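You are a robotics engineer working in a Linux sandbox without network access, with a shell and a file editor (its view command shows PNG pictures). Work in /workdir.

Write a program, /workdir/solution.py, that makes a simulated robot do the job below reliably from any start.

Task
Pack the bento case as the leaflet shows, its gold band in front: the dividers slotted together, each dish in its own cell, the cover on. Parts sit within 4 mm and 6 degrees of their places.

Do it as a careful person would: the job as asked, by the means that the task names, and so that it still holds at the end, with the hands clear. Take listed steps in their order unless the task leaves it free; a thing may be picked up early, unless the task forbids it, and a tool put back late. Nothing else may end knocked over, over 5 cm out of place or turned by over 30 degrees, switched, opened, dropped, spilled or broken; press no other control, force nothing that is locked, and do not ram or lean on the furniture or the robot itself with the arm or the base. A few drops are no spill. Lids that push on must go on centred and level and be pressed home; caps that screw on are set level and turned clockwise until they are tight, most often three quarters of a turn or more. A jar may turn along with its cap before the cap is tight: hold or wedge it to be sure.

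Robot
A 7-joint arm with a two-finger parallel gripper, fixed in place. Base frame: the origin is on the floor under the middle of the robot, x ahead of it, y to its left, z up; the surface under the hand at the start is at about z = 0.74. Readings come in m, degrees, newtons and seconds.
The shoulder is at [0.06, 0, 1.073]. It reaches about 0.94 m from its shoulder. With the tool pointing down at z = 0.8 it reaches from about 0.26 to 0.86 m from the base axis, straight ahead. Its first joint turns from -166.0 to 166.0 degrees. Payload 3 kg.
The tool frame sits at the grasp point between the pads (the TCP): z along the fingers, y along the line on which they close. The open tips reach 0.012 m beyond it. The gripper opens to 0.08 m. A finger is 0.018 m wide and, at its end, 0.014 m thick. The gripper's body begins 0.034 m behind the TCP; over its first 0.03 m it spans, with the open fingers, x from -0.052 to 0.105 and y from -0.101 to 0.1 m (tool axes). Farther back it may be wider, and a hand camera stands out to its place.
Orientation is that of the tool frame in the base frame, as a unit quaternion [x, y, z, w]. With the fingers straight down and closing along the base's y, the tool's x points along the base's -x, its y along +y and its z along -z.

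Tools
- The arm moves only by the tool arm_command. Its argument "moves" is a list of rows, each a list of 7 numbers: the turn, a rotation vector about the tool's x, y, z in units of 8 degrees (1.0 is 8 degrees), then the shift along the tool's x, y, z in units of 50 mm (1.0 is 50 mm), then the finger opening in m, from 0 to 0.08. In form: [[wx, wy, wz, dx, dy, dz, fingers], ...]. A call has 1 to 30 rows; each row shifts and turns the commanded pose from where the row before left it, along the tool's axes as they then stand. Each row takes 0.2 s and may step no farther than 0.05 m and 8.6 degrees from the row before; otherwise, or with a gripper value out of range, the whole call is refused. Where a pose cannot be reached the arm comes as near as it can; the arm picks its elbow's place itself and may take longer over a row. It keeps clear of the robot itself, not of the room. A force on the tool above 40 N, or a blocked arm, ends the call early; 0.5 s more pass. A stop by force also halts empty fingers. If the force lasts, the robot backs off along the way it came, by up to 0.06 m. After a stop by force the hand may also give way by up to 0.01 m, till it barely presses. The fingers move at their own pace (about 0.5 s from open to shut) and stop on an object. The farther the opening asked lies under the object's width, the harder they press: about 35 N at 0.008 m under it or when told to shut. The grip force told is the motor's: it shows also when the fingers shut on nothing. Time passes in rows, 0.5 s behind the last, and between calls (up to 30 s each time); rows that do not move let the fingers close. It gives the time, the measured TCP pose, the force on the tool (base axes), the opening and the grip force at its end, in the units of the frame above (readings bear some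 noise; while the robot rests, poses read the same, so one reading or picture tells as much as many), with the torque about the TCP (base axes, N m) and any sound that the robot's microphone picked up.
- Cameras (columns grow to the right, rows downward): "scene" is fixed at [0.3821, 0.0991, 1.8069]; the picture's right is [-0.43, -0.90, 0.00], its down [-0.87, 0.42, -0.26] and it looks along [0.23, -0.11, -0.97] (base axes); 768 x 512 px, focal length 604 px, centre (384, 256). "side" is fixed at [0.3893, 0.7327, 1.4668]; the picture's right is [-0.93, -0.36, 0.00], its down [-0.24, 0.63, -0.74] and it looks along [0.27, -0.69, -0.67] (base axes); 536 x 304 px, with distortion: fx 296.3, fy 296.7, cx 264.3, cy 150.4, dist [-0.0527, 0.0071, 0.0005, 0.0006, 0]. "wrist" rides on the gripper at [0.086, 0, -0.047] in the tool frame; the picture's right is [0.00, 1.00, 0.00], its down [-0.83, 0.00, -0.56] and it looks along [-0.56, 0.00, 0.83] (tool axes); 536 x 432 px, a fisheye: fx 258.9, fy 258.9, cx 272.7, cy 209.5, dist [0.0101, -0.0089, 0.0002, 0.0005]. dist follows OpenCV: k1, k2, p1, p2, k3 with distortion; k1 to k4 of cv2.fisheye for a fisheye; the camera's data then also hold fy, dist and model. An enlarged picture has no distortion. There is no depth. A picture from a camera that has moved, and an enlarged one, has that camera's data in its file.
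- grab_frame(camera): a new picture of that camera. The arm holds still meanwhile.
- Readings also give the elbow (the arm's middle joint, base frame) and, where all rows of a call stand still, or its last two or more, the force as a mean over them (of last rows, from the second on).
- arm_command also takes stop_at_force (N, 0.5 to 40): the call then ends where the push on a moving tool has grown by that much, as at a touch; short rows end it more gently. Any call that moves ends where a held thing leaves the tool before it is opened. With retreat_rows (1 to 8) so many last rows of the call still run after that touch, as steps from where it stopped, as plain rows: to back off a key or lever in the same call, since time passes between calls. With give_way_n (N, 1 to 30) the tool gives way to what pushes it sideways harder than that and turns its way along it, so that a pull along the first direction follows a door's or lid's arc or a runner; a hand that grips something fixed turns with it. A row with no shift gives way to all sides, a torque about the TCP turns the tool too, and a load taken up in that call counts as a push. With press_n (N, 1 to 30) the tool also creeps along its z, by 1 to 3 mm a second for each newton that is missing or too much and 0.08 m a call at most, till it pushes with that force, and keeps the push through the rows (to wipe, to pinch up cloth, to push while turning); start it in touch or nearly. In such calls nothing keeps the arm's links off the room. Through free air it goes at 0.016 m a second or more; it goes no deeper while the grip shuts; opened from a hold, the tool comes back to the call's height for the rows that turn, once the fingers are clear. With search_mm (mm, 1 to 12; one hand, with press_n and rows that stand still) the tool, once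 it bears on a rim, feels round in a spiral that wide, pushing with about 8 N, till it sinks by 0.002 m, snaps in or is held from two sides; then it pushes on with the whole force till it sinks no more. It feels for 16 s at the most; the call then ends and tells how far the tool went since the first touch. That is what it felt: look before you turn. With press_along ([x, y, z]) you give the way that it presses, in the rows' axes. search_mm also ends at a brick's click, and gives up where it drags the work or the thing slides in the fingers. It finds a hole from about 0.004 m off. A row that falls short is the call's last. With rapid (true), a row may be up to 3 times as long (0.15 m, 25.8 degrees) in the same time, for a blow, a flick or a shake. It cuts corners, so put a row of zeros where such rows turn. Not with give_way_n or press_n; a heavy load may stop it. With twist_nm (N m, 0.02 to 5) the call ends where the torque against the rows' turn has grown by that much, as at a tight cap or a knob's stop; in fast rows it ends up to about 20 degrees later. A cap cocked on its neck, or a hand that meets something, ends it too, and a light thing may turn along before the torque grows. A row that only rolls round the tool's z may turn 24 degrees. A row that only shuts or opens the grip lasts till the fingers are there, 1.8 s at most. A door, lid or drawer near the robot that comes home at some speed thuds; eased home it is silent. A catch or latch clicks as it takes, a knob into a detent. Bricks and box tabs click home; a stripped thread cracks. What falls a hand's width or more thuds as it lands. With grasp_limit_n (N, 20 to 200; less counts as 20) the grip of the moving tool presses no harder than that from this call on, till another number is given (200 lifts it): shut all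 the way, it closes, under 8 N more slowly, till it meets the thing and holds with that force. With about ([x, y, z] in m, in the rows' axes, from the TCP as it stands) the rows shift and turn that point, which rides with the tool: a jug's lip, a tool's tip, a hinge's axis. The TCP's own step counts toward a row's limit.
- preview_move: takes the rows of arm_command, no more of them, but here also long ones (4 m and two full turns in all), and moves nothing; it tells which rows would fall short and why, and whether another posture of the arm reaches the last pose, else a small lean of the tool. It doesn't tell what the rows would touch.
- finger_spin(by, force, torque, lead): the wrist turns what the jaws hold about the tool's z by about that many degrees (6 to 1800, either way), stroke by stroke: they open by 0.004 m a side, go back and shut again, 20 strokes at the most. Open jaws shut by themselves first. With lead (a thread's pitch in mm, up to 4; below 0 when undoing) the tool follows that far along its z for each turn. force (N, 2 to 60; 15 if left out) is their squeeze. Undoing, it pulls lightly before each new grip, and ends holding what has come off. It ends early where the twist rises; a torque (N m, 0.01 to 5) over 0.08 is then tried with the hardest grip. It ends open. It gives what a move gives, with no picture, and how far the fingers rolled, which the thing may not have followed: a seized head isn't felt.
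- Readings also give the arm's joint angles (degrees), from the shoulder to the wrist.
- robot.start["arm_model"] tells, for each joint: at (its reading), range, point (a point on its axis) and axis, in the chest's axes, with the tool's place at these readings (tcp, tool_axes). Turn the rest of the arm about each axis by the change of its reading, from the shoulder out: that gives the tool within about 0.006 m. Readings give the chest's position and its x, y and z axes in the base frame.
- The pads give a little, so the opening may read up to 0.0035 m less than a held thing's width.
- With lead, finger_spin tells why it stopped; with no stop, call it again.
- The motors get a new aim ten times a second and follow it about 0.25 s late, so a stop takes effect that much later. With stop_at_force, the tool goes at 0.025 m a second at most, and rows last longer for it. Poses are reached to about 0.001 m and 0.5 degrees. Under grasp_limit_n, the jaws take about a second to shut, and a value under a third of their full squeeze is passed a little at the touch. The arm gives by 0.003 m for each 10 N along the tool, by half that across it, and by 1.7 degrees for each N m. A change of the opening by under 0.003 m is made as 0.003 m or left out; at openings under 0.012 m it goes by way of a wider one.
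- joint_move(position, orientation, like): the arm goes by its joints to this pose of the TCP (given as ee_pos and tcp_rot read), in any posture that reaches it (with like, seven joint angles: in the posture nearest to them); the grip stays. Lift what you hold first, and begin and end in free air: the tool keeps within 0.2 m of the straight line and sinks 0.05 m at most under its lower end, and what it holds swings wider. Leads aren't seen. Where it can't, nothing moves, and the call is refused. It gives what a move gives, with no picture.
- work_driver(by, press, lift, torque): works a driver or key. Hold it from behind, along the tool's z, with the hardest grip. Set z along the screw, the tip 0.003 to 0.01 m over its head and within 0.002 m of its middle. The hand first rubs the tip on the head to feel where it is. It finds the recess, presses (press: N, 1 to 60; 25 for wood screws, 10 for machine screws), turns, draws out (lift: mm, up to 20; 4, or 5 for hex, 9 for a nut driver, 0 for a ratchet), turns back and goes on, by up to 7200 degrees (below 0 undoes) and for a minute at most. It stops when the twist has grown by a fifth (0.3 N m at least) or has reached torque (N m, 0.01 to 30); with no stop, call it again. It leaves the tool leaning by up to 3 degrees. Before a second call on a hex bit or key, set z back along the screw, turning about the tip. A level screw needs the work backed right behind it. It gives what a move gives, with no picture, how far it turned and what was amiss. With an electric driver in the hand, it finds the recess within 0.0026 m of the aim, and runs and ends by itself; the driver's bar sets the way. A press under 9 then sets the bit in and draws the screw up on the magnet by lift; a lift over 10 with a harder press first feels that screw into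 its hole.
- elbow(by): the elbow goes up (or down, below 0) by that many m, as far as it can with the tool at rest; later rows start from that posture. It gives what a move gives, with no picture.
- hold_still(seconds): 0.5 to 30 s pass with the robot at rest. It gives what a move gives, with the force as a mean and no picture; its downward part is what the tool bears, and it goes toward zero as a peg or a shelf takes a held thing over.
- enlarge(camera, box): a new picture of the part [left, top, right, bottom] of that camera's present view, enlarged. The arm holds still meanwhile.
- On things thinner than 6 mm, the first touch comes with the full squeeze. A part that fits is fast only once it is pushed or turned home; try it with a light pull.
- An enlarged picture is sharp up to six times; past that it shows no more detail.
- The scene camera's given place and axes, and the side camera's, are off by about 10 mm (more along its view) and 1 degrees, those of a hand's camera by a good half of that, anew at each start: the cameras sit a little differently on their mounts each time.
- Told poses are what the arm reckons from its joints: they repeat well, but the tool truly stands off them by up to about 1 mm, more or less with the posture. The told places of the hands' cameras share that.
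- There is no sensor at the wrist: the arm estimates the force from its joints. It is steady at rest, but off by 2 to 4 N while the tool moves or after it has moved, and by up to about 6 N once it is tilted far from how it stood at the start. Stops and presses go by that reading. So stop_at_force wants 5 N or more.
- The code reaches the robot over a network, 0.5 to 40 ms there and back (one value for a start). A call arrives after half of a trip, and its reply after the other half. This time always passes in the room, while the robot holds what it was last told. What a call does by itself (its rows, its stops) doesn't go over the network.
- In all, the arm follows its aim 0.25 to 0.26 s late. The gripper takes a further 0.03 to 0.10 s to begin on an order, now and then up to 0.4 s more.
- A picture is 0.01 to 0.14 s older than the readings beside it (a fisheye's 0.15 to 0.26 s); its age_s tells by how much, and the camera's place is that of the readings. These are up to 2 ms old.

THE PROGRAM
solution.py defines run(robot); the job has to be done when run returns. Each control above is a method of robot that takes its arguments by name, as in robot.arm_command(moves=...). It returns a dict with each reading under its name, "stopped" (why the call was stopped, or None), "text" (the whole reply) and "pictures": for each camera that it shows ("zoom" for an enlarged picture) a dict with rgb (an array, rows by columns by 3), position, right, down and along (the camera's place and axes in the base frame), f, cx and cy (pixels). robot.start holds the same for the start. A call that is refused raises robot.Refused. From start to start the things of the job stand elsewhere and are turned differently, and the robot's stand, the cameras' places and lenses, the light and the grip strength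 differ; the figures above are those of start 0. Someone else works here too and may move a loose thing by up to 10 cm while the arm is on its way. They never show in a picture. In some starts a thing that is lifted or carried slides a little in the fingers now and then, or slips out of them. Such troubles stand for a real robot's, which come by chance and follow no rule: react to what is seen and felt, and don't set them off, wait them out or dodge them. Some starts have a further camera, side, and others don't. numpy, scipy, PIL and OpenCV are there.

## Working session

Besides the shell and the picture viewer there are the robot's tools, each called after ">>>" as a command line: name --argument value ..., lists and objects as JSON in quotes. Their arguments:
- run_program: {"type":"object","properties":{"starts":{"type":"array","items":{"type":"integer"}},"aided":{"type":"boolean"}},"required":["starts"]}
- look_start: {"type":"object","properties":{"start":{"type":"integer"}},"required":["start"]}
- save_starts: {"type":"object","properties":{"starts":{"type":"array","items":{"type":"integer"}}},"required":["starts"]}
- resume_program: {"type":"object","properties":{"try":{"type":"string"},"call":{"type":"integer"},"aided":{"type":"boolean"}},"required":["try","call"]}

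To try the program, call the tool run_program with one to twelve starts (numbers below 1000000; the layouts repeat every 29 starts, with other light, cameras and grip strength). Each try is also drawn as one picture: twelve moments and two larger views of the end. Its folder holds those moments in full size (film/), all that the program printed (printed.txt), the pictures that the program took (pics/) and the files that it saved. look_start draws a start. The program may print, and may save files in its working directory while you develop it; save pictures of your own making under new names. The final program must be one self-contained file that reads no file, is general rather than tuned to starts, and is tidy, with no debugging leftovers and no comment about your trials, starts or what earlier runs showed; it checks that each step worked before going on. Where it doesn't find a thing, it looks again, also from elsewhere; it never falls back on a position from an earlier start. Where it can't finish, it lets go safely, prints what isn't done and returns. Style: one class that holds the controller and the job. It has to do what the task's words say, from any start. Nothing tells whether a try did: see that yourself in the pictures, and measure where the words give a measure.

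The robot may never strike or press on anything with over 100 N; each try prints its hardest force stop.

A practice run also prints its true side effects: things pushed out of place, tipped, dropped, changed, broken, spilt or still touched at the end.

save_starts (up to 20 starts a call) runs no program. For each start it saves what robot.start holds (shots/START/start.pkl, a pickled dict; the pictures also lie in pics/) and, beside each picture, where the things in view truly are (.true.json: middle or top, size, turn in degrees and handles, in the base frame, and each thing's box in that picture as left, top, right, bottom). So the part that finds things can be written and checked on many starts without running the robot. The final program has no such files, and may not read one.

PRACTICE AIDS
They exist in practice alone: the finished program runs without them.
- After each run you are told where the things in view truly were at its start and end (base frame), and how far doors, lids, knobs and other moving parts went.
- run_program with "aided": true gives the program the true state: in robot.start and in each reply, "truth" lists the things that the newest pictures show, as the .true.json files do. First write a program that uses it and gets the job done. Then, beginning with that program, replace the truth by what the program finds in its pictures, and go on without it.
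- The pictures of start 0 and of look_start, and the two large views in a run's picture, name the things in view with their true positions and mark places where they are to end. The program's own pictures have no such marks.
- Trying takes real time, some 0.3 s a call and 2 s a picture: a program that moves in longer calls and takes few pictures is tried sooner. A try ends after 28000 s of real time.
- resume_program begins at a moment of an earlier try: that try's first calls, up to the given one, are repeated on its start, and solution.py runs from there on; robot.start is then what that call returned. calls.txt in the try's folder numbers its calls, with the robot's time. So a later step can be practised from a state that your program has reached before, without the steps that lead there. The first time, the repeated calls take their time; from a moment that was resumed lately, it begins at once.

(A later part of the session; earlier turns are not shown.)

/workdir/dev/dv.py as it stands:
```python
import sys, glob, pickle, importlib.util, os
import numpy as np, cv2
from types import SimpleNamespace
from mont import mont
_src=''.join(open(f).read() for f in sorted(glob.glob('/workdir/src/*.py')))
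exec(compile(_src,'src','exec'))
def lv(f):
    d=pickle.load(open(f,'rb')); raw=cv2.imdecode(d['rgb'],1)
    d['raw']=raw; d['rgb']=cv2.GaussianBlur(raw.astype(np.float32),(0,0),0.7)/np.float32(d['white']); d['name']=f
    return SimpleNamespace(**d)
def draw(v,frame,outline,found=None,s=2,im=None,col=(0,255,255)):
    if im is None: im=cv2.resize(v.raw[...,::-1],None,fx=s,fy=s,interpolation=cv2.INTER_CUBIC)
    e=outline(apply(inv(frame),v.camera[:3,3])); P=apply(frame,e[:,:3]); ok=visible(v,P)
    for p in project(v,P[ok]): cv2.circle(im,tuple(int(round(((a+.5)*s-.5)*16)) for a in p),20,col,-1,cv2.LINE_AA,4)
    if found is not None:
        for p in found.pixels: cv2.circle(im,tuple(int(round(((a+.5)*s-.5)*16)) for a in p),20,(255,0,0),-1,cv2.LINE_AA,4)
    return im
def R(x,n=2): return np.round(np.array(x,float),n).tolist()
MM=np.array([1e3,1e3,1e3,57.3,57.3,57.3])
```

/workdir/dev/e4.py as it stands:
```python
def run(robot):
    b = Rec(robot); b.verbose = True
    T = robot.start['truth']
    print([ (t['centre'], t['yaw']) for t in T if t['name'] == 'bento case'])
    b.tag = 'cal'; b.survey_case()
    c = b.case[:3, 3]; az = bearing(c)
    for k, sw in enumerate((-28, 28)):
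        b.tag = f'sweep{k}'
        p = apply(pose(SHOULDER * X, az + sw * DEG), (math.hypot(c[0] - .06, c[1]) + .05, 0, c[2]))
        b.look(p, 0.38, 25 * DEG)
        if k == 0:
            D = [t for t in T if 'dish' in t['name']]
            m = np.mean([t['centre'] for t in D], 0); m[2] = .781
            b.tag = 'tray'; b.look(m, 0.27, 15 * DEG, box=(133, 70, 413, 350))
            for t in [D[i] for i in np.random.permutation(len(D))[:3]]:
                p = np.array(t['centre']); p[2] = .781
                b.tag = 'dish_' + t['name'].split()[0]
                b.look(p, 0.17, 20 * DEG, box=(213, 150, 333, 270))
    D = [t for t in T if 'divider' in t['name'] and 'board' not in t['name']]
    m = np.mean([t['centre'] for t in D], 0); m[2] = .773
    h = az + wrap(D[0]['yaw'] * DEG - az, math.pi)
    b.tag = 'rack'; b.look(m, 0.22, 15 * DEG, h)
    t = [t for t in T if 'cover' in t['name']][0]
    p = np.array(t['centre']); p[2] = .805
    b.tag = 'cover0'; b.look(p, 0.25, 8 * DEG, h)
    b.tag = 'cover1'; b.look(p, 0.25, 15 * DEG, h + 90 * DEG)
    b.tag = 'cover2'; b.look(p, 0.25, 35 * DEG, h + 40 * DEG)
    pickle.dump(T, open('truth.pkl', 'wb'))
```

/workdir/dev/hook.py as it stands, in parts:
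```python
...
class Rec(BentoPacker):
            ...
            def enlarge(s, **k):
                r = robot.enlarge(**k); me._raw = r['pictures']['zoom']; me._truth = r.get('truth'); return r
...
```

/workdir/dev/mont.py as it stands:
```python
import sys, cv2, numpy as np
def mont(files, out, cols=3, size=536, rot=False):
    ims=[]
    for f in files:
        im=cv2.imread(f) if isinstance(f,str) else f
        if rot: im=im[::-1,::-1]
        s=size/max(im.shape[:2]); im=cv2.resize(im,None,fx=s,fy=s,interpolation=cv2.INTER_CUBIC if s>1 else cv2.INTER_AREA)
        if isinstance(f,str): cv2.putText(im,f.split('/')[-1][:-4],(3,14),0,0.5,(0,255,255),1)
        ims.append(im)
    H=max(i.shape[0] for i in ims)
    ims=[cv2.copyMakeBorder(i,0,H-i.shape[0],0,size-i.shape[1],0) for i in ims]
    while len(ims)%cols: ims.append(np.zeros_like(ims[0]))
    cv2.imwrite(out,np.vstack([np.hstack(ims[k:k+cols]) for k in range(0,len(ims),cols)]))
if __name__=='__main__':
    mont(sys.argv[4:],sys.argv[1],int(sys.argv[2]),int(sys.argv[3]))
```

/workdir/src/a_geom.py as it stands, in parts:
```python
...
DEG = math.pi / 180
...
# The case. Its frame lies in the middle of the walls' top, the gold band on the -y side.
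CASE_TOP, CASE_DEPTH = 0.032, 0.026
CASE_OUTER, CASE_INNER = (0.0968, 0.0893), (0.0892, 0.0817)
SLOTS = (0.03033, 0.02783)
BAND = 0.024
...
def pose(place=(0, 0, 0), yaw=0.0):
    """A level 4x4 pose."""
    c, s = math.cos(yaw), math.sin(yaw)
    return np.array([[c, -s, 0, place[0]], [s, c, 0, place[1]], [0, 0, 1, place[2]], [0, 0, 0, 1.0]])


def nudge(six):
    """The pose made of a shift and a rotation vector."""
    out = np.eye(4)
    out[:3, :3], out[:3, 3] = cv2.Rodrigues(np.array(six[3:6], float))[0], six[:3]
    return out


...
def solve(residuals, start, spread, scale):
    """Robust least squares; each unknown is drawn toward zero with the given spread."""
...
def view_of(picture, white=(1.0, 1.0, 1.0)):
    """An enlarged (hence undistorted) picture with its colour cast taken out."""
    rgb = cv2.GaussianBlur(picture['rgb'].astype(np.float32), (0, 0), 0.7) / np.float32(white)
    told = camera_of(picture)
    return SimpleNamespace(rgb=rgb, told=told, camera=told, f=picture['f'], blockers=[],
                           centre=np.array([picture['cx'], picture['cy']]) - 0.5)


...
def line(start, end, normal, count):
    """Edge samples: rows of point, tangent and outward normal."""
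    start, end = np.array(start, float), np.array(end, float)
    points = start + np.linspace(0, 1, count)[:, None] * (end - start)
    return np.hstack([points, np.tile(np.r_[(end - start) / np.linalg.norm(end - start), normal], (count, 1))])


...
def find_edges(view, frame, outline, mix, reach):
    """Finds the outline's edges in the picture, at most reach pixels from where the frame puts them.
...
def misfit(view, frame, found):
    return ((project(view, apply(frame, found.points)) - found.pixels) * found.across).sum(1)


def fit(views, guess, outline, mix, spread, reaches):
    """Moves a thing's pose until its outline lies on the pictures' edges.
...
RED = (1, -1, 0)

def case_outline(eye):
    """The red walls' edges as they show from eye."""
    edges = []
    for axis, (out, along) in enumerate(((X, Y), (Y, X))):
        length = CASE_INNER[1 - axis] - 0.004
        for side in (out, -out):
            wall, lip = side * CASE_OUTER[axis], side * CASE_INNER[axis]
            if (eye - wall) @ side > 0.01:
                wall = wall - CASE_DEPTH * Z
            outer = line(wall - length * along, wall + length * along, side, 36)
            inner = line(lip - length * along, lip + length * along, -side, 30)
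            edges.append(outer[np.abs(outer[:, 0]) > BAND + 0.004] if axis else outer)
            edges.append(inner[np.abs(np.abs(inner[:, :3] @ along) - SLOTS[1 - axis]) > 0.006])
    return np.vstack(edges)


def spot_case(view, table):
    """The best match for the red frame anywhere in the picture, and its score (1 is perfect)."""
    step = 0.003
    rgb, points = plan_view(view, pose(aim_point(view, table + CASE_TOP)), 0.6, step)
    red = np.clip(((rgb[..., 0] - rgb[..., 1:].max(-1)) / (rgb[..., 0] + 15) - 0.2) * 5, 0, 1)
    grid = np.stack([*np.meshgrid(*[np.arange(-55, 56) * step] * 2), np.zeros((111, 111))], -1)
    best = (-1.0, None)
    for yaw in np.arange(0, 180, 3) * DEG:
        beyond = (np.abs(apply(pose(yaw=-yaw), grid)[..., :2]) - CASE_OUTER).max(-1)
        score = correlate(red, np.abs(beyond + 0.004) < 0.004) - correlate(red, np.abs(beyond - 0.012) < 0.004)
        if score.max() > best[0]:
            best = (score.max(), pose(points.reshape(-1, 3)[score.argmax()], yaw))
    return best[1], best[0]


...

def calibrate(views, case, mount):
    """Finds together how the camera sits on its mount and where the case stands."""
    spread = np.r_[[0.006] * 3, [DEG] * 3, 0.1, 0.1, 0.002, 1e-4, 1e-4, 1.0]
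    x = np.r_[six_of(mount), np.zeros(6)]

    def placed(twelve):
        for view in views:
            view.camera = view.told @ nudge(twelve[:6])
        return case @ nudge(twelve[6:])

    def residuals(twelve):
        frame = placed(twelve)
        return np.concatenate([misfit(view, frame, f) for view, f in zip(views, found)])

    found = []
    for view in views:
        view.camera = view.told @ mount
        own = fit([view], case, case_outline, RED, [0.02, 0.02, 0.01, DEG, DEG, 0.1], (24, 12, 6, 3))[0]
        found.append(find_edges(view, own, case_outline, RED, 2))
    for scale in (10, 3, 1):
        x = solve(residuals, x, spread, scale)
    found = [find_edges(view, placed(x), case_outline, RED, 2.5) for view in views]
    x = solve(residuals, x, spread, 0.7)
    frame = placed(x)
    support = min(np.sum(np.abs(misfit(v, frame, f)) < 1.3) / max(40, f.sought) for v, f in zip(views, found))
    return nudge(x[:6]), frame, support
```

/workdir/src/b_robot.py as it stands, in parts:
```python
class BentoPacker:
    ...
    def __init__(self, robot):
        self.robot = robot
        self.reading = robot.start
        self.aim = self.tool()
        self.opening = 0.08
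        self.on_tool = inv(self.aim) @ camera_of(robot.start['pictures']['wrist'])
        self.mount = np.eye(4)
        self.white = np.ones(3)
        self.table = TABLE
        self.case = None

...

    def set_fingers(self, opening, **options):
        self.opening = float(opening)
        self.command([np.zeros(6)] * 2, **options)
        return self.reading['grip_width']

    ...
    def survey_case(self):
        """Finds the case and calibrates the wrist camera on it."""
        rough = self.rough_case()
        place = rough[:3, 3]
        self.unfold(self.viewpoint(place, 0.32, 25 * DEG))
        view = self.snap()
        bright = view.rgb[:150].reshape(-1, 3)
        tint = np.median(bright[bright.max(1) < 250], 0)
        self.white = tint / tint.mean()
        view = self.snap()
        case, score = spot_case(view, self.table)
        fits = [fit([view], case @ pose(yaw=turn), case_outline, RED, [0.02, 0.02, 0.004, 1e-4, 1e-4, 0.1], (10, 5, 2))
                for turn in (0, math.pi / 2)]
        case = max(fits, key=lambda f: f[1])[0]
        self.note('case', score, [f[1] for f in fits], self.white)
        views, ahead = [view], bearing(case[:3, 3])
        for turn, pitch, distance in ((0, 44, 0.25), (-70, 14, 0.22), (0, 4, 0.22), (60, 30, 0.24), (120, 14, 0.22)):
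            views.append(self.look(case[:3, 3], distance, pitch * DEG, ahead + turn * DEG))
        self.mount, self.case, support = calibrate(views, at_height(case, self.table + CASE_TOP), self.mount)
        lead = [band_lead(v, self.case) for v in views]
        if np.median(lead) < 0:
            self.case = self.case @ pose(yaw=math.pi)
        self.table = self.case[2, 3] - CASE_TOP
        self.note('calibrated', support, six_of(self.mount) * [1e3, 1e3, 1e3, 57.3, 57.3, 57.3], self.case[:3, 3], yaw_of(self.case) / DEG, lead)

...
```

```bash
cd /workdir; python - <<'E'
import re
s=open('src/a_geom.py').read()
s=s.replace("CASE_TOP, CASE_DEPTH = 0.032, 0.026","CASE_TOP, CASE_DEPTH = 0.032, 0.024")
a=s.index("def case_outline"); b=s.index("def spot_case")
s=s[:a]+'''def case_rim(eye):
    """The outer top edges of those red walls that stand out against the table as seen from eye."""
    edges = [np.zeros((0, 9))]
    for axis, (out, along) in enumerate(((X, Y), (Y, X))):
        for side in (out, -out):
            wall, end = side * CASE_OUTER[axis], along * (CASE_INNER[1 - axis] - 0.004)
            if (eye - wall) @ side < 0.003:
                edge = line(wall - end, wall + end, side, 40)
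                edges.append(edge[np.abs(edge[:, 0]) > BAND + 0.004])
    return np.vstack(edges)


def case_outline(eye):
    """The rim and the walls' inner top edges."""
    edges = [case_rim(eye)]
    for axis, (out, along) in enumerate(((X, Y), (Y, X))):
        for side in (out, -out):
            lip, end = side * CASE_INNER[axis], along * (CASE_INNER[1 - axis] - 0.004)
            edge = line(lip - end, lip + end, -side, 34)
            edges.append(edge[np.abs(np.abs(edge[:, :3] @ along) - SLOTS[1 - axis]) > 0.006])
    return np.vstack(edges)


'''+s[b:]
a=s.index("def calibrate")
s=s[:a]+'''def calibrate(views, case):
    """Finds together how the camera sits on its mount and where the case stands, and how well that fits."""
    spread = np.r_[[0.012] * 3, [DEG] * 3, 0.1, 0.1, 0.002, 1e-4, 1e-4, 1.0]
    x = np.zeros(12)

    def placed(twelve):
        for view in views:
            view.camera = view.told @ nudge(twelve[:6])
        return case @ nudge(twelve[6:])

    def residuals(twelve):
        frame = placed(twelve)
        return np.concatenate([misfit(view, frame, f) for view, f in zip(views, found)])

    found, guess = [], placed(x)
    for view in views:
        own = fit([view], guess, case_rim, RED, [0.02, 0.02, 0.015, 1e-3, 1e-3, 0.1], (28, 14, 6, 3))[0]
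        found.append(find_edges(view, own, case_rim, RED, 2))
    for scale in (10, 3, 1):
        x = solve(residuals, x, spread, scale)
    for reach in (4, 2.5):
        found = [find_edges(view, placed(x), case_outline, RED, reach) for view in views]
        x = solve(residuals, x, spread, 0.7)
    frame = placed(x)
    support = min(np.sum(np.abs(misfit(v, frame, f)) < 1.3) / max(40, f.sought) for v, f in zip(views, found))
    return nudge(x[:6]), frame, support
'''
open('src/a_geom.py','w').write(s)
s=open('src/b_robot.py').read()
s=s.replace('''        view = view_of(self.robot.enlarge(camera='wrist\'''','''        self.settle()
        view = view_of(self.robot.enlarge(camera='wrist\'''')
s=s.replace('''    def set_fingers(''','''    def settle(self):
        """Lets the arm come to rest, so that a picture and the readings agree."""
        if self.reading is not self.at_rest:
            self.at_rest = self.reading = self.robot.hold_still(seconds=1.0)

    def set_fingers(''')
s=s.replace("self.reading = robot.start\n","self.reading = self.at_rest = robot.start\n")
s=s.replace("self.table + CASE_TOP), self.mount)","self.table + CASE_TOP))")
s=s.replace('''fits = [fit([view], case @ pose(yaw=turn), case_outline, RED, [0.02, 0.02, 0.004, 1e-4, 1e-4, 0.1], (10, 5, 2))''','''fits = [fit([view], case @ pose(yaw=turn), case_rim, RED, [0.02, 0.02, 0.01, 1e-4, 1e-4, 0.1], (12, 6, 2))''')
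open('src/b_robot.py','w').write(s)
E
sed -i 's/b.verbose = True/b.verbose = False/' dev/e4.py
cat src/a_geom.py src/b_robot.py dev/hook.py dev/e4.py > solution.py
```

```text
(no output)
```

>>> run_program --starts '[0,2,8,11,15,16,20,23]' --aided true

```text
start 0: the program ran to its end; ended at 66 s after 51 calls; force stops 0; side effects: none; picture: runs/010_start0/film.png
truly, at the start (base frame, m): bento case middle [0.633, -0.018, 0.756], turned -95.0 degrees; long green divider middle [0.698, 0.395, 0.761], turned -2.0 degrees; short pale divider middle [0.699, 0.449, 0.761], turned -2.0 degrees; long green divider middle [0.697, 0.368, 0.761], turned -2.0 degrees; short pale divider middle [0.699, 0.422, 0.761], turned -2.0 degrees; clear cover middle [0.68, 0.227, 0.79], turned 174.0 degrees; blue omelette dish middle [0.659, -0.363, 0.764], turned -91.0 degrees; yellow black bean dish middle [0.735, -0.208, 0.764], turned -91.0 degrees; green radish dish middle [0.586, -0.283, 0.764], turned -91.0 degrees; teal carrot dish middle [0.733, -0.364, 0.764], turned -91.0 degrees; purple knotweed dish middle [0.587, -0.205, 0.764], turned -91.0 degrees; white pork dish middle [0.734, -0.286, 0.764], turned -91.0 degrees; pink soy bean dish middle [0.585, -0.361, 0.764], turned -91.0 degrees; brown rice dish middle [0.661, -0.207, 0.764], turned -91.0 degrees; orange plum dish middle [0.66, -0.285, 0.764], turned -91.0 degrees; divider board middle [0.695, 0.299, 0.749], turned -92.0 degrees
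truly, at the end (base frame, m): bento case middle [0.633, -0.018, 0.756], turned -95.0 degrees; long green divider middle [0.698, 0.395, 0.761], turned -2.0 degrees; short pale divider middle [0.699, 0.449, 0.761], turned -2.0 degrees; long green divider middle [0.697, 0.368, 0.761], turned -2.0 degrees; short pale divider middle [0.699, 0.422, 0.761], turned -2.0 degrees; clear cover middle [0.68, 0.227, 0.79], turned 174.0 degrees; blue omelette dish middle [0.659, -0.363, 0.764], turned -91.0 degrees; yellow black bean dish middle [0.735, -0.208, 0.764], turned -91.0 degrees; green radish dish middle [0.586, -0.283, 0.764], turned -91.0 degrees; teal carrot dish middle [0.733, -0.364, 0.764], turned -91.0 degrees; purple knotweed dish middle [0.587, -0.205, 0.764], turned -91.0 degrees; white pork dish middle [0.734, -0.286, 0.764], turned -91.0 degrees; pink soy bean dish middle [0.585, -0.361, 0.764], turned -91.0 degrees; brown rice dish middle [0.661, -0.207, 0.764], turned -91.0 degrees; orange plum dish middle [0.66, -0.285, 0.764], turned -91.0 degrees; divider board middle [0.695, 0.299, 0.749], turned -92.0 degrees
[([0.633, -0.018, 0.756], -95.0)]
[0] rough case 0.7559000253677368 [0.6386, -0.0063, 0.772]
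[6] case 0.9280999898910522 [1.0, 0.9167] [1.0576000213623047, 0.9804999828338623, 0.961899995803833]
[27] calibrated 0.8246 [-2.281, -2.9899, 16.8232, -0.1159, 0.1958, 0.2105] [0.6338, -0.0185, 0.7719] -94.6904 [-0.32499998807907104, -0.337799996137619, -0.27059999108314514, -0.2660999894142151, -0.23729999363422394, -0.2222999930381775]

start 2: the program ran to its end; ended at 69 s after 51 calls; force stops 0; side effects: none; picture: runs/010_start2/film.png
truly, at the start (base frame, m): bento case middle [0.647, -0.071, 0.756], turned -87.0 degrees; long green divider middle [0.707, 0.343, 0.761], turned -1.0 degrees; short pale divider middle [0.708, 0.397, 0.761], turned -1.0 degrees; long green divider middle [0.707, 0.316, 0.761], turned -1.0 degrees; short pale divider middle [0.708, 0.37, 0.761], turned -1.0 degrees; clear cover middle [0.705, 0.182, 0.79], turned -91.0 degrees; blue omelette dish middle [0.659, -0.421, 0.764], turned -86.0 degrees; yellow black bean dish middle [0.723, -0.261, 0.764], turned -86.0 degrees; green radish dish middle [0.58, -0.348, 0.764], turned -86.0 degrees; teal carrot dish middle [0.733, -0.416, 0.764], turned -86.0 degrees; purple knotweed dish middle [0.575, -0.27, 0.764], turned -86.0 degrees; white pork dish middle [0.728, -0.339, 0.764], turned -86.0 degrees; pink soy bean dish middle [0.585, -0.426, 0.764], turned -86.0 degrees; brown rice dish middle [0.649, -0.265, 0.764], turned -86.0 degrees; orange plum dish middle [0.661, -0.327, 0.764], turned -171.0 degrees; square steel tray middle [0.654, -0.343, 0.75], turned -86.0 degrees
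truly, at the end (base frame, m): bento case middle [0.647, -0.071, 0.756], turned -87.0 degrees; long green divider middle [0.707, 0.343, 0.761], turned -1.0 degrees; short pale divider middle [0.708, 0.397, 0.761], turned -1.0 degrees; long green divider middle [0.707, 0.316, 0.761], turned -1.0 degrees; short pale divider middle [0.708, 0.37, 0.761], turned -1.0 degrees; clear cover middle [0.705, 0.182, 0.79], turned -91.0 degrees; blue omelette dish middle [0.659, -0.421, 0.764], turned -86.0 degrees; yellow black bean dish middle [0.723, -0.261, 0.764], turned -86.0 degrees; green radish dish middle [0.58, -0.348, 0.764], turned -86.0 degrees; teal carrot dish middle [0.733, -0.416, 0.764], turned -86.0 degrees; purple knotweed dish middle [0.575, -0.27, 0.764], turned -86.0 degrees; white pork dish middle [0.728, -0.339, 0.764], turned -86.0 degrees; pink soy bean dish middle [0.585, -0.426, 0.764], turned -86.0 degrees; brown rice dish middle [0.649, -0.265, 0.764], turned -86.0 degrees; orange plum dish middle [0.661, -0.327, 0.764], turned -171.0 degrees; divider board middle [0.706, 0.247, 0.749], turned -91.0 degrees
[([0.647, -0.071, 0.756], -87.0)]
[0] rough case 0.9531000256538391 [0.653, -0.0828, 0.772]
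[7] case 0.9509000182151794 [1.0, 0.6471] [0.9739999771118164, 0.9901000261306763, 1.0358999967575073]
[27] calibrated 0.949 [-1.9358, 0.0378, 3.2149, -0.5871, 0.2286, 0.0166] [0.646, -0.0715, 0.7707] -86.0417 [-0.3174000084400177, -0.3463999927043915, -0.1965000033378601, -0.25699999928474426, -0.29809999465942383, -0.24320000410079956]

start 8: the program ran to its end; ended at 66 s after 51 calls; force stops 0; side effects: none; picture: runs/010_start8/film.png
truly, at the start (base frame, m): bento case middle [0.644, 0.002, 0.756], turned -94.0 degrees; long green divider middle [0.647, 0.404, 0.761], turned 2.0 degrees; short pale divider middle [0.645, 0.458, 0.761], turned 2.0 degrees; long green divider middle [0.648, 0.377, 0.761], turned 2.0 degrees; short pale divider middle [0.646, 0.431, 0.761], turned 2.0 degrees; clear cover middle [0.653, 0.244, 0.79], turned -88.0 degrees; blue omelette dish middle [0.685, -0.37, 0.764], turned -74.0 degrees; yellow black bean dish middle [0.712, -0.199, 0.764], turned -74.0 degrees; green radish dish middle [0.592, -0.316, 0.764], turned -74.0 degrees; teal carrot dish middle [0.756, -0.349, 0.764], turned -74.0 degrees; purple knotweed dish middle [0.57, -0.241, 0.764], turned -74.0 degrees; white pork dish middle [0.734, -0.274, 0.764], turned -74.0 degrees; pink soy bean dish middle [0.614, -0.39, 0.764], turned -74.0 degrees; brown rice dish middle [0.641, -0.22, 0.764], turned -74.0 degrees; orange plum dish middle [0.663, -0.295, 0.764], turned -74.0 degrees; square steel tray middle [0.663, -0.295, 0.75], turned -74.0 degrees
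truly, at the end (base frame, m): bento case middle [0.644, 0.002, 0.756], turned -94.0 degrees; long green divider middle [0.647, 0.404, 0.761], turned 2.0 degrees; short pale divider middle [0.645, 0.458, 0.761], turned 2.0 degrees; long green divider middle [0.648, 0.377, 0.761], turned 2.0 degrees; short pale divider middle [0.646, 0.431, 0.761], turned 2.0 degrees; clear cover middle [0.653, 0.244, 0.79], turned -88.0 degrees; blue omelette dish middle [0.685, -0.37, 0.764], turned -74.0 degrees; yellow black bean dish middle [0.712, -0.199, 0.764], turned -74.0 degrees; green radish dish middle [0.592, -0.316, 0.764], turned -74.0 degrees; teal carrot dish middle [0.756, -0.349, 0.764], turned -74.0 degrees; purple knotweed dish middle [0.57, -0.241, 0.764], turned -74.0 degrees; white pork dish middle [0.734, -0.274, 0.764], turned -74.0 degrees; pink soy bean dish middle [0.614, -0.39, 0.764], turned -74.0 degrees; brown rice dish middle [0.641, -0.22, 0.764], turned -74.0 degrees; orange plum dish middle [0.663, -0.295, 0.764], turned -74.0 degrees; divider board middle [0.651, 0.309, 0.749], turned -88.0 degrees
[([0.644, 0.002, 0.756], -94.0)]
[0] rough case 0.957099974155426 [0.6475, 0.0093, 0.772]
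[6] case 0.9876999855041504 [1.0, 0.9167] [1.0642000436782837, 1.0073000192642212, 0.9284999966621399]
[26] calibrated 0.7807 [-9.5734, -3.1502, 2.1842, 0.7412, -0.1169, -0.6318] [0.6448, 0.0013, 0.7717] -94.3691 [-0.3578000068664551, -0.3546999990940094, -0.30090001225471497, -0.30399999022483826, -0.2906000018119812, -0.2603999972343445]

start 11: the program ran to its end; ended at 66 s after 51 calls; force stops 0; side effects: none; picture: runs/010_start11/film.png
truly, at the start (base frame, m): bento case middle [0.507, 0.493, 0.756], turned -46.0 degrees; long green divider middle [0.222, 0.782, 0.761], turned 41.0 degrees; short pale divider middle [0.186, 0.823, 0.761], turned 41.0 degrees; long green divider middle [0.24, 0.762, 0.761], turned 41.0 degrees; short pale divider middle [0.204, 0.802, 0.761], turned 41.0 degrees; clear cover middle [0.328, 0.661, 0.79], turned -49.0 degrees; blue omelette dish middle [0.76, 0.255, 0.764], turned -48.0 degrees; yellow black bean dish middle [0.711, 0.421, 0.764], turned -48.0 degrees; green radish dish middle [0.653, 0.264, 0.764], turned -48.0 degrees; teal carrot dish middle [0.815, 0.305, 0.764], turned -48.0 degrees; purple knotweed dish middle [0.601, 0.322, 0.764], turned -48.0 degrees; white pork dish middle [0.763, 0.363, 0.764], turned -48.0 degrees; pink soy bean dish middle [0.705, 0.206, 0.764], turned -48.0 degrees; brown rice dish middle [0.656, 0.372, 0.764], turned -48.0 degrees; orange plum dish middle [0.708, 0.314, 0.764], turned -48.0 degrees; square steel tray middle [0.708, 0.314, 0.75], turned -48.0 degrees
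truly, at the end (base frame, m): bento case middle [0.507, 0.493, 0.756], turned -46.0 degrees; long green divider middle [0.222, 0.782, 0.761], turned 41.0 degrees; short pale divider middle [0.186, 0.823, 0.761], turned 41.0 degrees; long green divider middle [0.24, 0.762, 0.761], turned 41.0 degrees; short pale divider middle [0.204, 0.802, 0.761], turned 41.0 degrees; clear cover middle [0.328, 0.661, 0.79], turned -49.0 degrees; blue omelette dish middle [0.76, 0.255, 0.764], turned -48.0 degrees; yellow black bean dish middle [0.711, 0.421, 0.764], turned -48.0 degrees; green radish dish middle [0.653, 0.264, 0.764], turned -48.0 degrees; teal carrot dish middle [0.815, 0.305, 0.764], turned -48.0 degrees; purple knotweed dish middle [0.601, 0.322, 0.764], turned -48.0 degrees; white pork dish middle [0.763, 0.363, 0.764], turned -48.0 degrees; pink soy bean dish middle [0.705, 0.206, 0.764], turned -48.0 degrees; brown rice dish middle [0.656, 0.372, 0.764], turned -48.0 degrees; orange plum dish middle [0.708, 0.314, 0.764], turned -48.0 degrees; divider board middle [0.285, 0.71, 0.749], turned -49.0 degrees
[([0.507, 0.493, 0.756], -46.0)]
[0] rough case 0.9760000109672546 [0.506, 0.5067, 0.772]
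[6] case 0.8159000277519226 [1.0, 0.9167] [1.0211999416351318, 1.000100016593933, 0.9786999821662903]
[26] calibrated 0.8904 [6.3252, 2.5311, -7.0363, -0.1908, 0.4576, 0.2641] [0.5081, 0.4936, 0.772] -45.7962 [-0.3273000121116638, -0.3474000096321106, -0.2741999924182892, -0.2939000129699707, -0.24619999527931213, -0.21799999475479126]

start 15: the program ran to its end; ended at 66 s after 51 calls; force stops 0; side effects: none; picture: runs/010_start15/film.png
truly, at the start (base frame, m): bento case middle [0.655, -0.005, 0.756], turned -90.0 degrees; long green divider middle [0.655, 0.399, 0.761], turned -3.0 degrees; short pale divider middle [0.658, 0.453, 0.761], turned -3.0 degrees; long green divider middle [0.653, 0.372, 0.761], turned -3.0 degrees; short pale divider middle [0.656, 0.426, 0.761], turned -3.0 degrees; clear cover middle [0.646, 0.238, 0.79], turned -93.0 degrees; blue omelette dish middle [0.658, -0.356, 0.764], turned -98.0 degrees; yellow black bean dish middle [0.753, -0.212, 0.764], turned -98.0 degrees; green radish dish middle [0.596, -0.269, 0.764], turned -98.0 degrees; teal carrot dish middle [0.732, -0.366, 0.764], turned -98.0 degrees; purple knotweed dish middle [0.606, -0.192, 0.764], turned -98.0 degrees; white pork dish middle [0.742, -0.289, 0.764], turned -98.0 degrees; pink soy bean dish middle [0.585, -0.346, 0.764], turned -98.0 degrees; brown rice dish middle [0.68, -0.202, 0.764], turned -98.0 degrees; orange plum dish middle [0.669, -0.279, 0.764], turned -98.0 degrees
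truly, at the end (base frame, m): bento case middle [0.655, -0.005, 0.756], turned -90.0 degrees; long green divider middle [0.655, 0.399, 0.761], turned -3.0 degrees; short pale divider middle [0.658, 0.453, 0.761], turned -3.0 degrees; long green divider middle [0.653, 0.372, 0.761], turned -3.0 degrees; short pale divider middle [0.656, 0.426, 0.761], turned -3.0 degrees; clear cover middle [0.646, 0.238, 0.79], turned -93.0 degrees; blue omelette dish middle [0.658, -0.356, 0.764], turned -98.0 degrees; yellow black bean dish middle [0.753, -0.212, 0.764], turned -98.0 degrees; green radish dish middle [0.596, -0.269, 0.764], turned -98.0 degrees; teal carrot dish middle [0.732, -0.366, 0.764], turned -98.0 degrees; purple knotweed dish middle [0.606, -0.192, 0.764], turned -98.0 degrees; white pork dish middle [0.742, -0.289, 0.764], turned -98.0 degrees; pink soy bean dish middle [0.585, -0.346, 0.764], turned -98.0 degrees; brown rice dish middle [0.68, -0.202, 0.764], turned -98.0 degrees; orange plum dish middle [0.669, -0.279, 0.764], turned -98.0 degrees; divider board middle [0.65, 0.303, 0.749], turned -93.0 degrees
[([0.655, -0.005, 0.756], -90.0)]
[0] rough case 0.9247000217437744 [0.6916, -0.0364, 0.772]
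[6] case 0.9975000023841858 [1.0, 0.6471] [1.0081000328063965, 0.984499990940094, 1.0075000524520874]
[26] calibrated 0.8739 [-6.8754, 2.5815, 3.5677, 0.3724, -0.1653, -0.9851] [0.6552, -0.0038, 0.7719] -89.6802 [-0.2912999987602234, -0.34389999508857727, -0.22139999270439148, -0.2630000114440918, -0.28119999170303345, -0.23849999904632568]

start 16: the program ran to its end; ended at 68 s after 51 calls; force stops 0; side effects: none; picture: runs/010_start16/film.png
truly, at the start (base frame, m): bento case middle [0.622, -0.019, 0.756], turned 86.0 degrees; long green divider middle [0.61, 0.394, 0.761], turned 8.0 degrees; short pale divider middle [0.602, 0.447, 0.761], turned 8.0 degrees; long green divider middle [0.614, 0.367, 0.761], turned 8.0 degrees; short pale divider middle [0.606, 0.421, 0.761], turned 8.0 degrees; clear cover middle [0.634, 0.235, 0.79], turned -82.0 degrees; blue omelette dish middle [0.613, -0.364, 0.764], turned -89.0 degrees; yellow black bean dish middle [0.684, -0.206, 0.764], turned -89.0 degrees; green radish dish middle [0.538, -0.287, 0.764], turned -89.0 degrees; teal carrot dish middle [0.687, -0.362, 0.764], turned -89.0 degrees; purple knotweed dish middle [0.536, -0.209, 0.764], turned -89.0 degrees; white pork dish middle [0.686, -0.284, 0.764], turned -89.0 degrees; pink soy bean dish middle [0.539, -0.365, 0.764], turned -89.0 degrees; brown rice dish middle [0.61, -0.208, 0.764], turned -89.0 degrees; orange plum dish middle [0.612, -0.286, 0.764], turned -89.0 degrees; square steel tray middle [0.612, -0.286, 0.75], turned -89.0 degrees
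truly, at the end (base frame, m): bento case middle [0.622, -0.019, 0.756], turned 86.0 degrees; long green divider middle [0.61, 0.394, 0.761], turned 8.0 degrees; short pale divider middle [0.602, 0.447, 0.761], turned 8.0 degrees; long green divider middle [0.614, 0.367, 0.761], turned 8.0 degrees; short pale divider middle [0.606, 0.421, 0.761], turned 8.0 degrees; clear cover middle [0.634, 0.235, 0.79], turned -82.0 degrees; blue omelette dish middle [0.613, -0.364, 0.764], turned -89.0 degrees; yellow black bean dish middle [0.684, -0.206, 0.764], turned -89.0 degrees; green radish dish middle [0.538, -0.287, 0.764], turned -89.0 degrees; teal carrot dish middle [0.687, -0.362, 0.764], turned -89.0 degrees; purple knotweed dish middle [0.536, -0.209, 0.764], turned -89.0 degrees; white pork dish middle [0.686, -0.284, 0.764], turned -89.0 degrees; pink soy bean dish middle [0.539, -0.365, 0.764], turned -89.0 degrees; brown rice dish middle [0.61, -0.208, 0.764], turned -89.0 degrees; orange plum dish middle [0.612, -0.286, 0.764], turned -89.0 degrees; divider board middle [0.624, 0.299, 0.749], turned -82.0 degrees
[([0.622, -0.019, 0.756], 86.0)]
[0] rough case 0.9998000264167786 [0.6192, -0.0304, 0.772]
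[6] case 0.9692999720573425 [1.0, 0.9062] [1.0514999628067017, 1.0075000524520874, 0.9409000277519226]
[27] calibrated 0.8935 [-1.4422, 0.0884, 0.6298, -0.3572, 0.1835, 0.2743] [0.6219, -0.0184, 0.7716] 85.6631 [0.1590999960899353, 0.1379999965429306, 0.2989000082015991, 0.271699994802475, 0.22059999406337738, 0.3003999888896942]

start 20: the program ran to its end; ended at 68 s after 51 calls; force stops 0; side effects: none; picture: runs/010_start20/film.png
truly, at the start (base frame, m): bento case middle [0.64, -0.118, 0.756], turned -95.0 degrees; long green divider middle [0.695, 0.304, 0.761], turned -4.0 degrees; short pale divider middle [0.699, 0.358, 0.761], turned -4.0 degrees; long green divider middle [0.693, 0.277, 0.761], turned -4.0 degrees; short pale divider middle [0.697, 0.331, 0.761], turned -4.0 degrees; clear cover middle [0.666, 0.153, 0.79], turned 83.0 degrees; blue omelette dish middle [0.662, -0.465, 0.764], turned -90.0 degrees; yellow black bean dish middle [0.736, -0.309, 0.764], turned -90.0 degrees; green radish dish middle [0.588, -0.387, 0.764], turned -90.0 degrees; teal carrot dish middle [0.736, -0.465, 0.764], turned -90.0 degrees; purple knotweed dish middle [0.588, -0.309, 0.764], turned -90.0 degrees; white pork dish middle [0.736, -0.387, 0.764], turned -90.0 degrees; pink soy bean dish middle [0.588, -0.465, 0.764], turned -90.0 degrees; brown rice dish middle [0.662, -0.309, 0.764], turned -90.0 degrees; orange plum dish middle [0.662, -0.387, 0.764], turned -90.0 degrees; divider board middle [0.688, 0.208, 0.749], turned -94.0 degrees
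truly, at the end (base frame, m): bento case middle [0.64, -0.118, 0.756], turned -95.0 degrees; long green divider middle [0.695, 0.304, 0.761], turned -4.0 degrees; short pale divider middle [0.699, 0.358, 0.761], turned -4.0 degrees; long green divider middle [0.693, 0.277, 0.761], turned -4.0 degrees; short pale divider middle [0.697, 0.331, 0.761], turned -4.0 degrees; clear cover middle [0.666, 0.153, 0.79], turned 83.0 degrees; blue omelette dish middle [0.662, -0.465, 0.764], turned -90.0 degrees; yellow black bean dish middle [0.736, -0.309, 0.764], turned -90.0 degrees; green radish dish middle [0.588, -0.387, 0.764], turned -90.0 degrees; teal carrot dish middle [0.736, -0.465, 0.764], turned -90.0 degrees; purple knotweed dish middle [0.588, -0.309, 0.764], turned -90.0 degrees; white pork dish middle [0.736, -0.387, 0.764], turned -90.0 degrees; pink soy bean dish middle [0.588, -0.465, 0.764], turned -90.0 degrees; brown rice dish middle [0.662, -0.309, 0.764], turned -90.0 degrees; orange plum dish middle [0.662, -0.387, 0.764], turned -90.0 degrees; divider board middle [0.688, 0.208, 0.749], turned -94.0 degrees
[([0.64, -0.118, 0.756], -95.0)]
[0] rough case 0.8932999968528748 [0.641, -0.1052, 0.772]
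[6] case 0.9801999926567078 [0.9907, 0.9062] [1.0156999826431274, 0.9925000071525574, 0.9916999936103821]
[26] calibrated 0.8583 [-2.0092, -3.5359, 4.9973, 0.2428, -1.208, 0.077] [0.6411, -0.1172, 0.7719] -95.0712 [-0.3312000036239624, -0.3411000072956085, -0.18889999389648438, -0.23929999768733978, -0.3154999911785126, -0.24529999494552612]

start 23: the program ran to its end; ended at 66 s after 51 calls; force stops 0; side effects: none; picture: runs/010_start23/film.png
truly, at the start (base frame, m): bento case middle [0.496, 0.472, 0.756], turned -43.0 degrees; long green divider middle [0.22, 0.786, 0.761], turned 38.0 degrees; short pale divider middle [0.187, 0.828, 0.761], turned 38.0 degrees; long green divider middle [0.237, 0.765, 0.761], turned 38.0 degrees; short pale divider middle [0.203, 0.807, 0.761], turned 38.0 degrees; clear cover middle [0.312, 0.651, 0.79], turned -150.0 degrees; blue omelette dish middle [0.762, 0.234, 0.764], turned -43.0 degrees; yellow black bean dish middle [0.697, 0.394, 0.764], turned -43.0 degrees; green radish dish middle [0.654, 0.233, 0.764], turned -43.0 degrees; teal carrot dish middle [0.812, 0.288, 0.764], turned -43.0 degrees; purple knotweed dish middle [0.597, 0.286, 0.764], turned -43.0 degrees; white pork dish middle [0.755, 0.341, 0.764], turned -43.0 degrees; pink soy bean dish middle [0.711, 0.18, 0.764], turned -43.0 degrees; brown rice dish middle [0.647, 0.34, 0.764], turned -43.0 degrees; orange plum dish middle [0.704, 0.287, 0.764], turned -43.0 degrees
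truly, at the end (base frame, m): bento case middle [0.496, 0.472, 0.756], turned -43.0 degrees; long green divider middle [0.22, 0.786, 0.761], turned 38.0 degrees; short pale divider middle [0.187, 0.828, 0.761], turned 38.0 degrees; long green divider middle [0.237, 0.765, 0.761], turned 38.0 degrees; short pale divider middle [0.203, 0.807, 0.761], turned 38.0 degrees; clear cover middle [0.312, 0.651, 0.79], turned -150.0 degrees; blue omelette dish middle [0.762, 0.234, 0.764], turned -43.0 degrees; yellow black bean dish middle [0.697, 0.394, 0.764], turned -43.0 degrees; green radish dish middle [0.654, 0.233, 0.764], turned -43.0 degrees; teal carrot dish middle [0.812, 0.288, 0.764], turned -43.0 degrees; purple knotweed dish middle [0.597, 0.286, 0.764], turned -43.0 degrees; white pork dish middle [0.755, 0.341, 0.764], turned -43.0 degrees; pink soy bean dish middle [0.711, 0.18, 0.764], turned -43.0 degrees; brown rice dish middle [0.647, 0.34, 0.764], turned -43.0 degrees; orange plum dish middle [0.704, 0.287, 0.764], turned -43.0 degrees; divider board middle [0.279, 0.71, 0.749], turned -52.0 degrees
[([0.496, 0.472, 0.756], -43.0)]
[0] rough case 0.9933000206947327 [0.5054, 0.4785, 0.772]
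[6] case 0.980400025844574 [1.0, 0.6471] [1.0032000541687012, 1.00600004196167, 0.9908000230789185]
[26] calibrated 0.918 [3.7985, -1.5576, 6.9118, -0.2182, 0.3774, -0.1743] [0.4948, 0.4721, 0.7705] -42.9869 [-0.3125, -0.353300005197525, -0.24089999496936798, -0.26429998874664307, -0.26759999990463257, -0.22499999403953552]
```

```bash
cd /workdir/dev; cat > t0.py <<'E'
from dv import *
ims=[]
for tag in ('sweep1','rack','cover0'):
  for d in sorted(glob.glob('/workdir/runs/010_*')):
    ims.append(lv(glob.glob(d+f'/v*_{tag}.pkl')[0]).raw[...,::-1].copy())
mont(ims,'/workdir/tmp/a.png',6,330)
E
python t0.py
```

```text
(no output)
```

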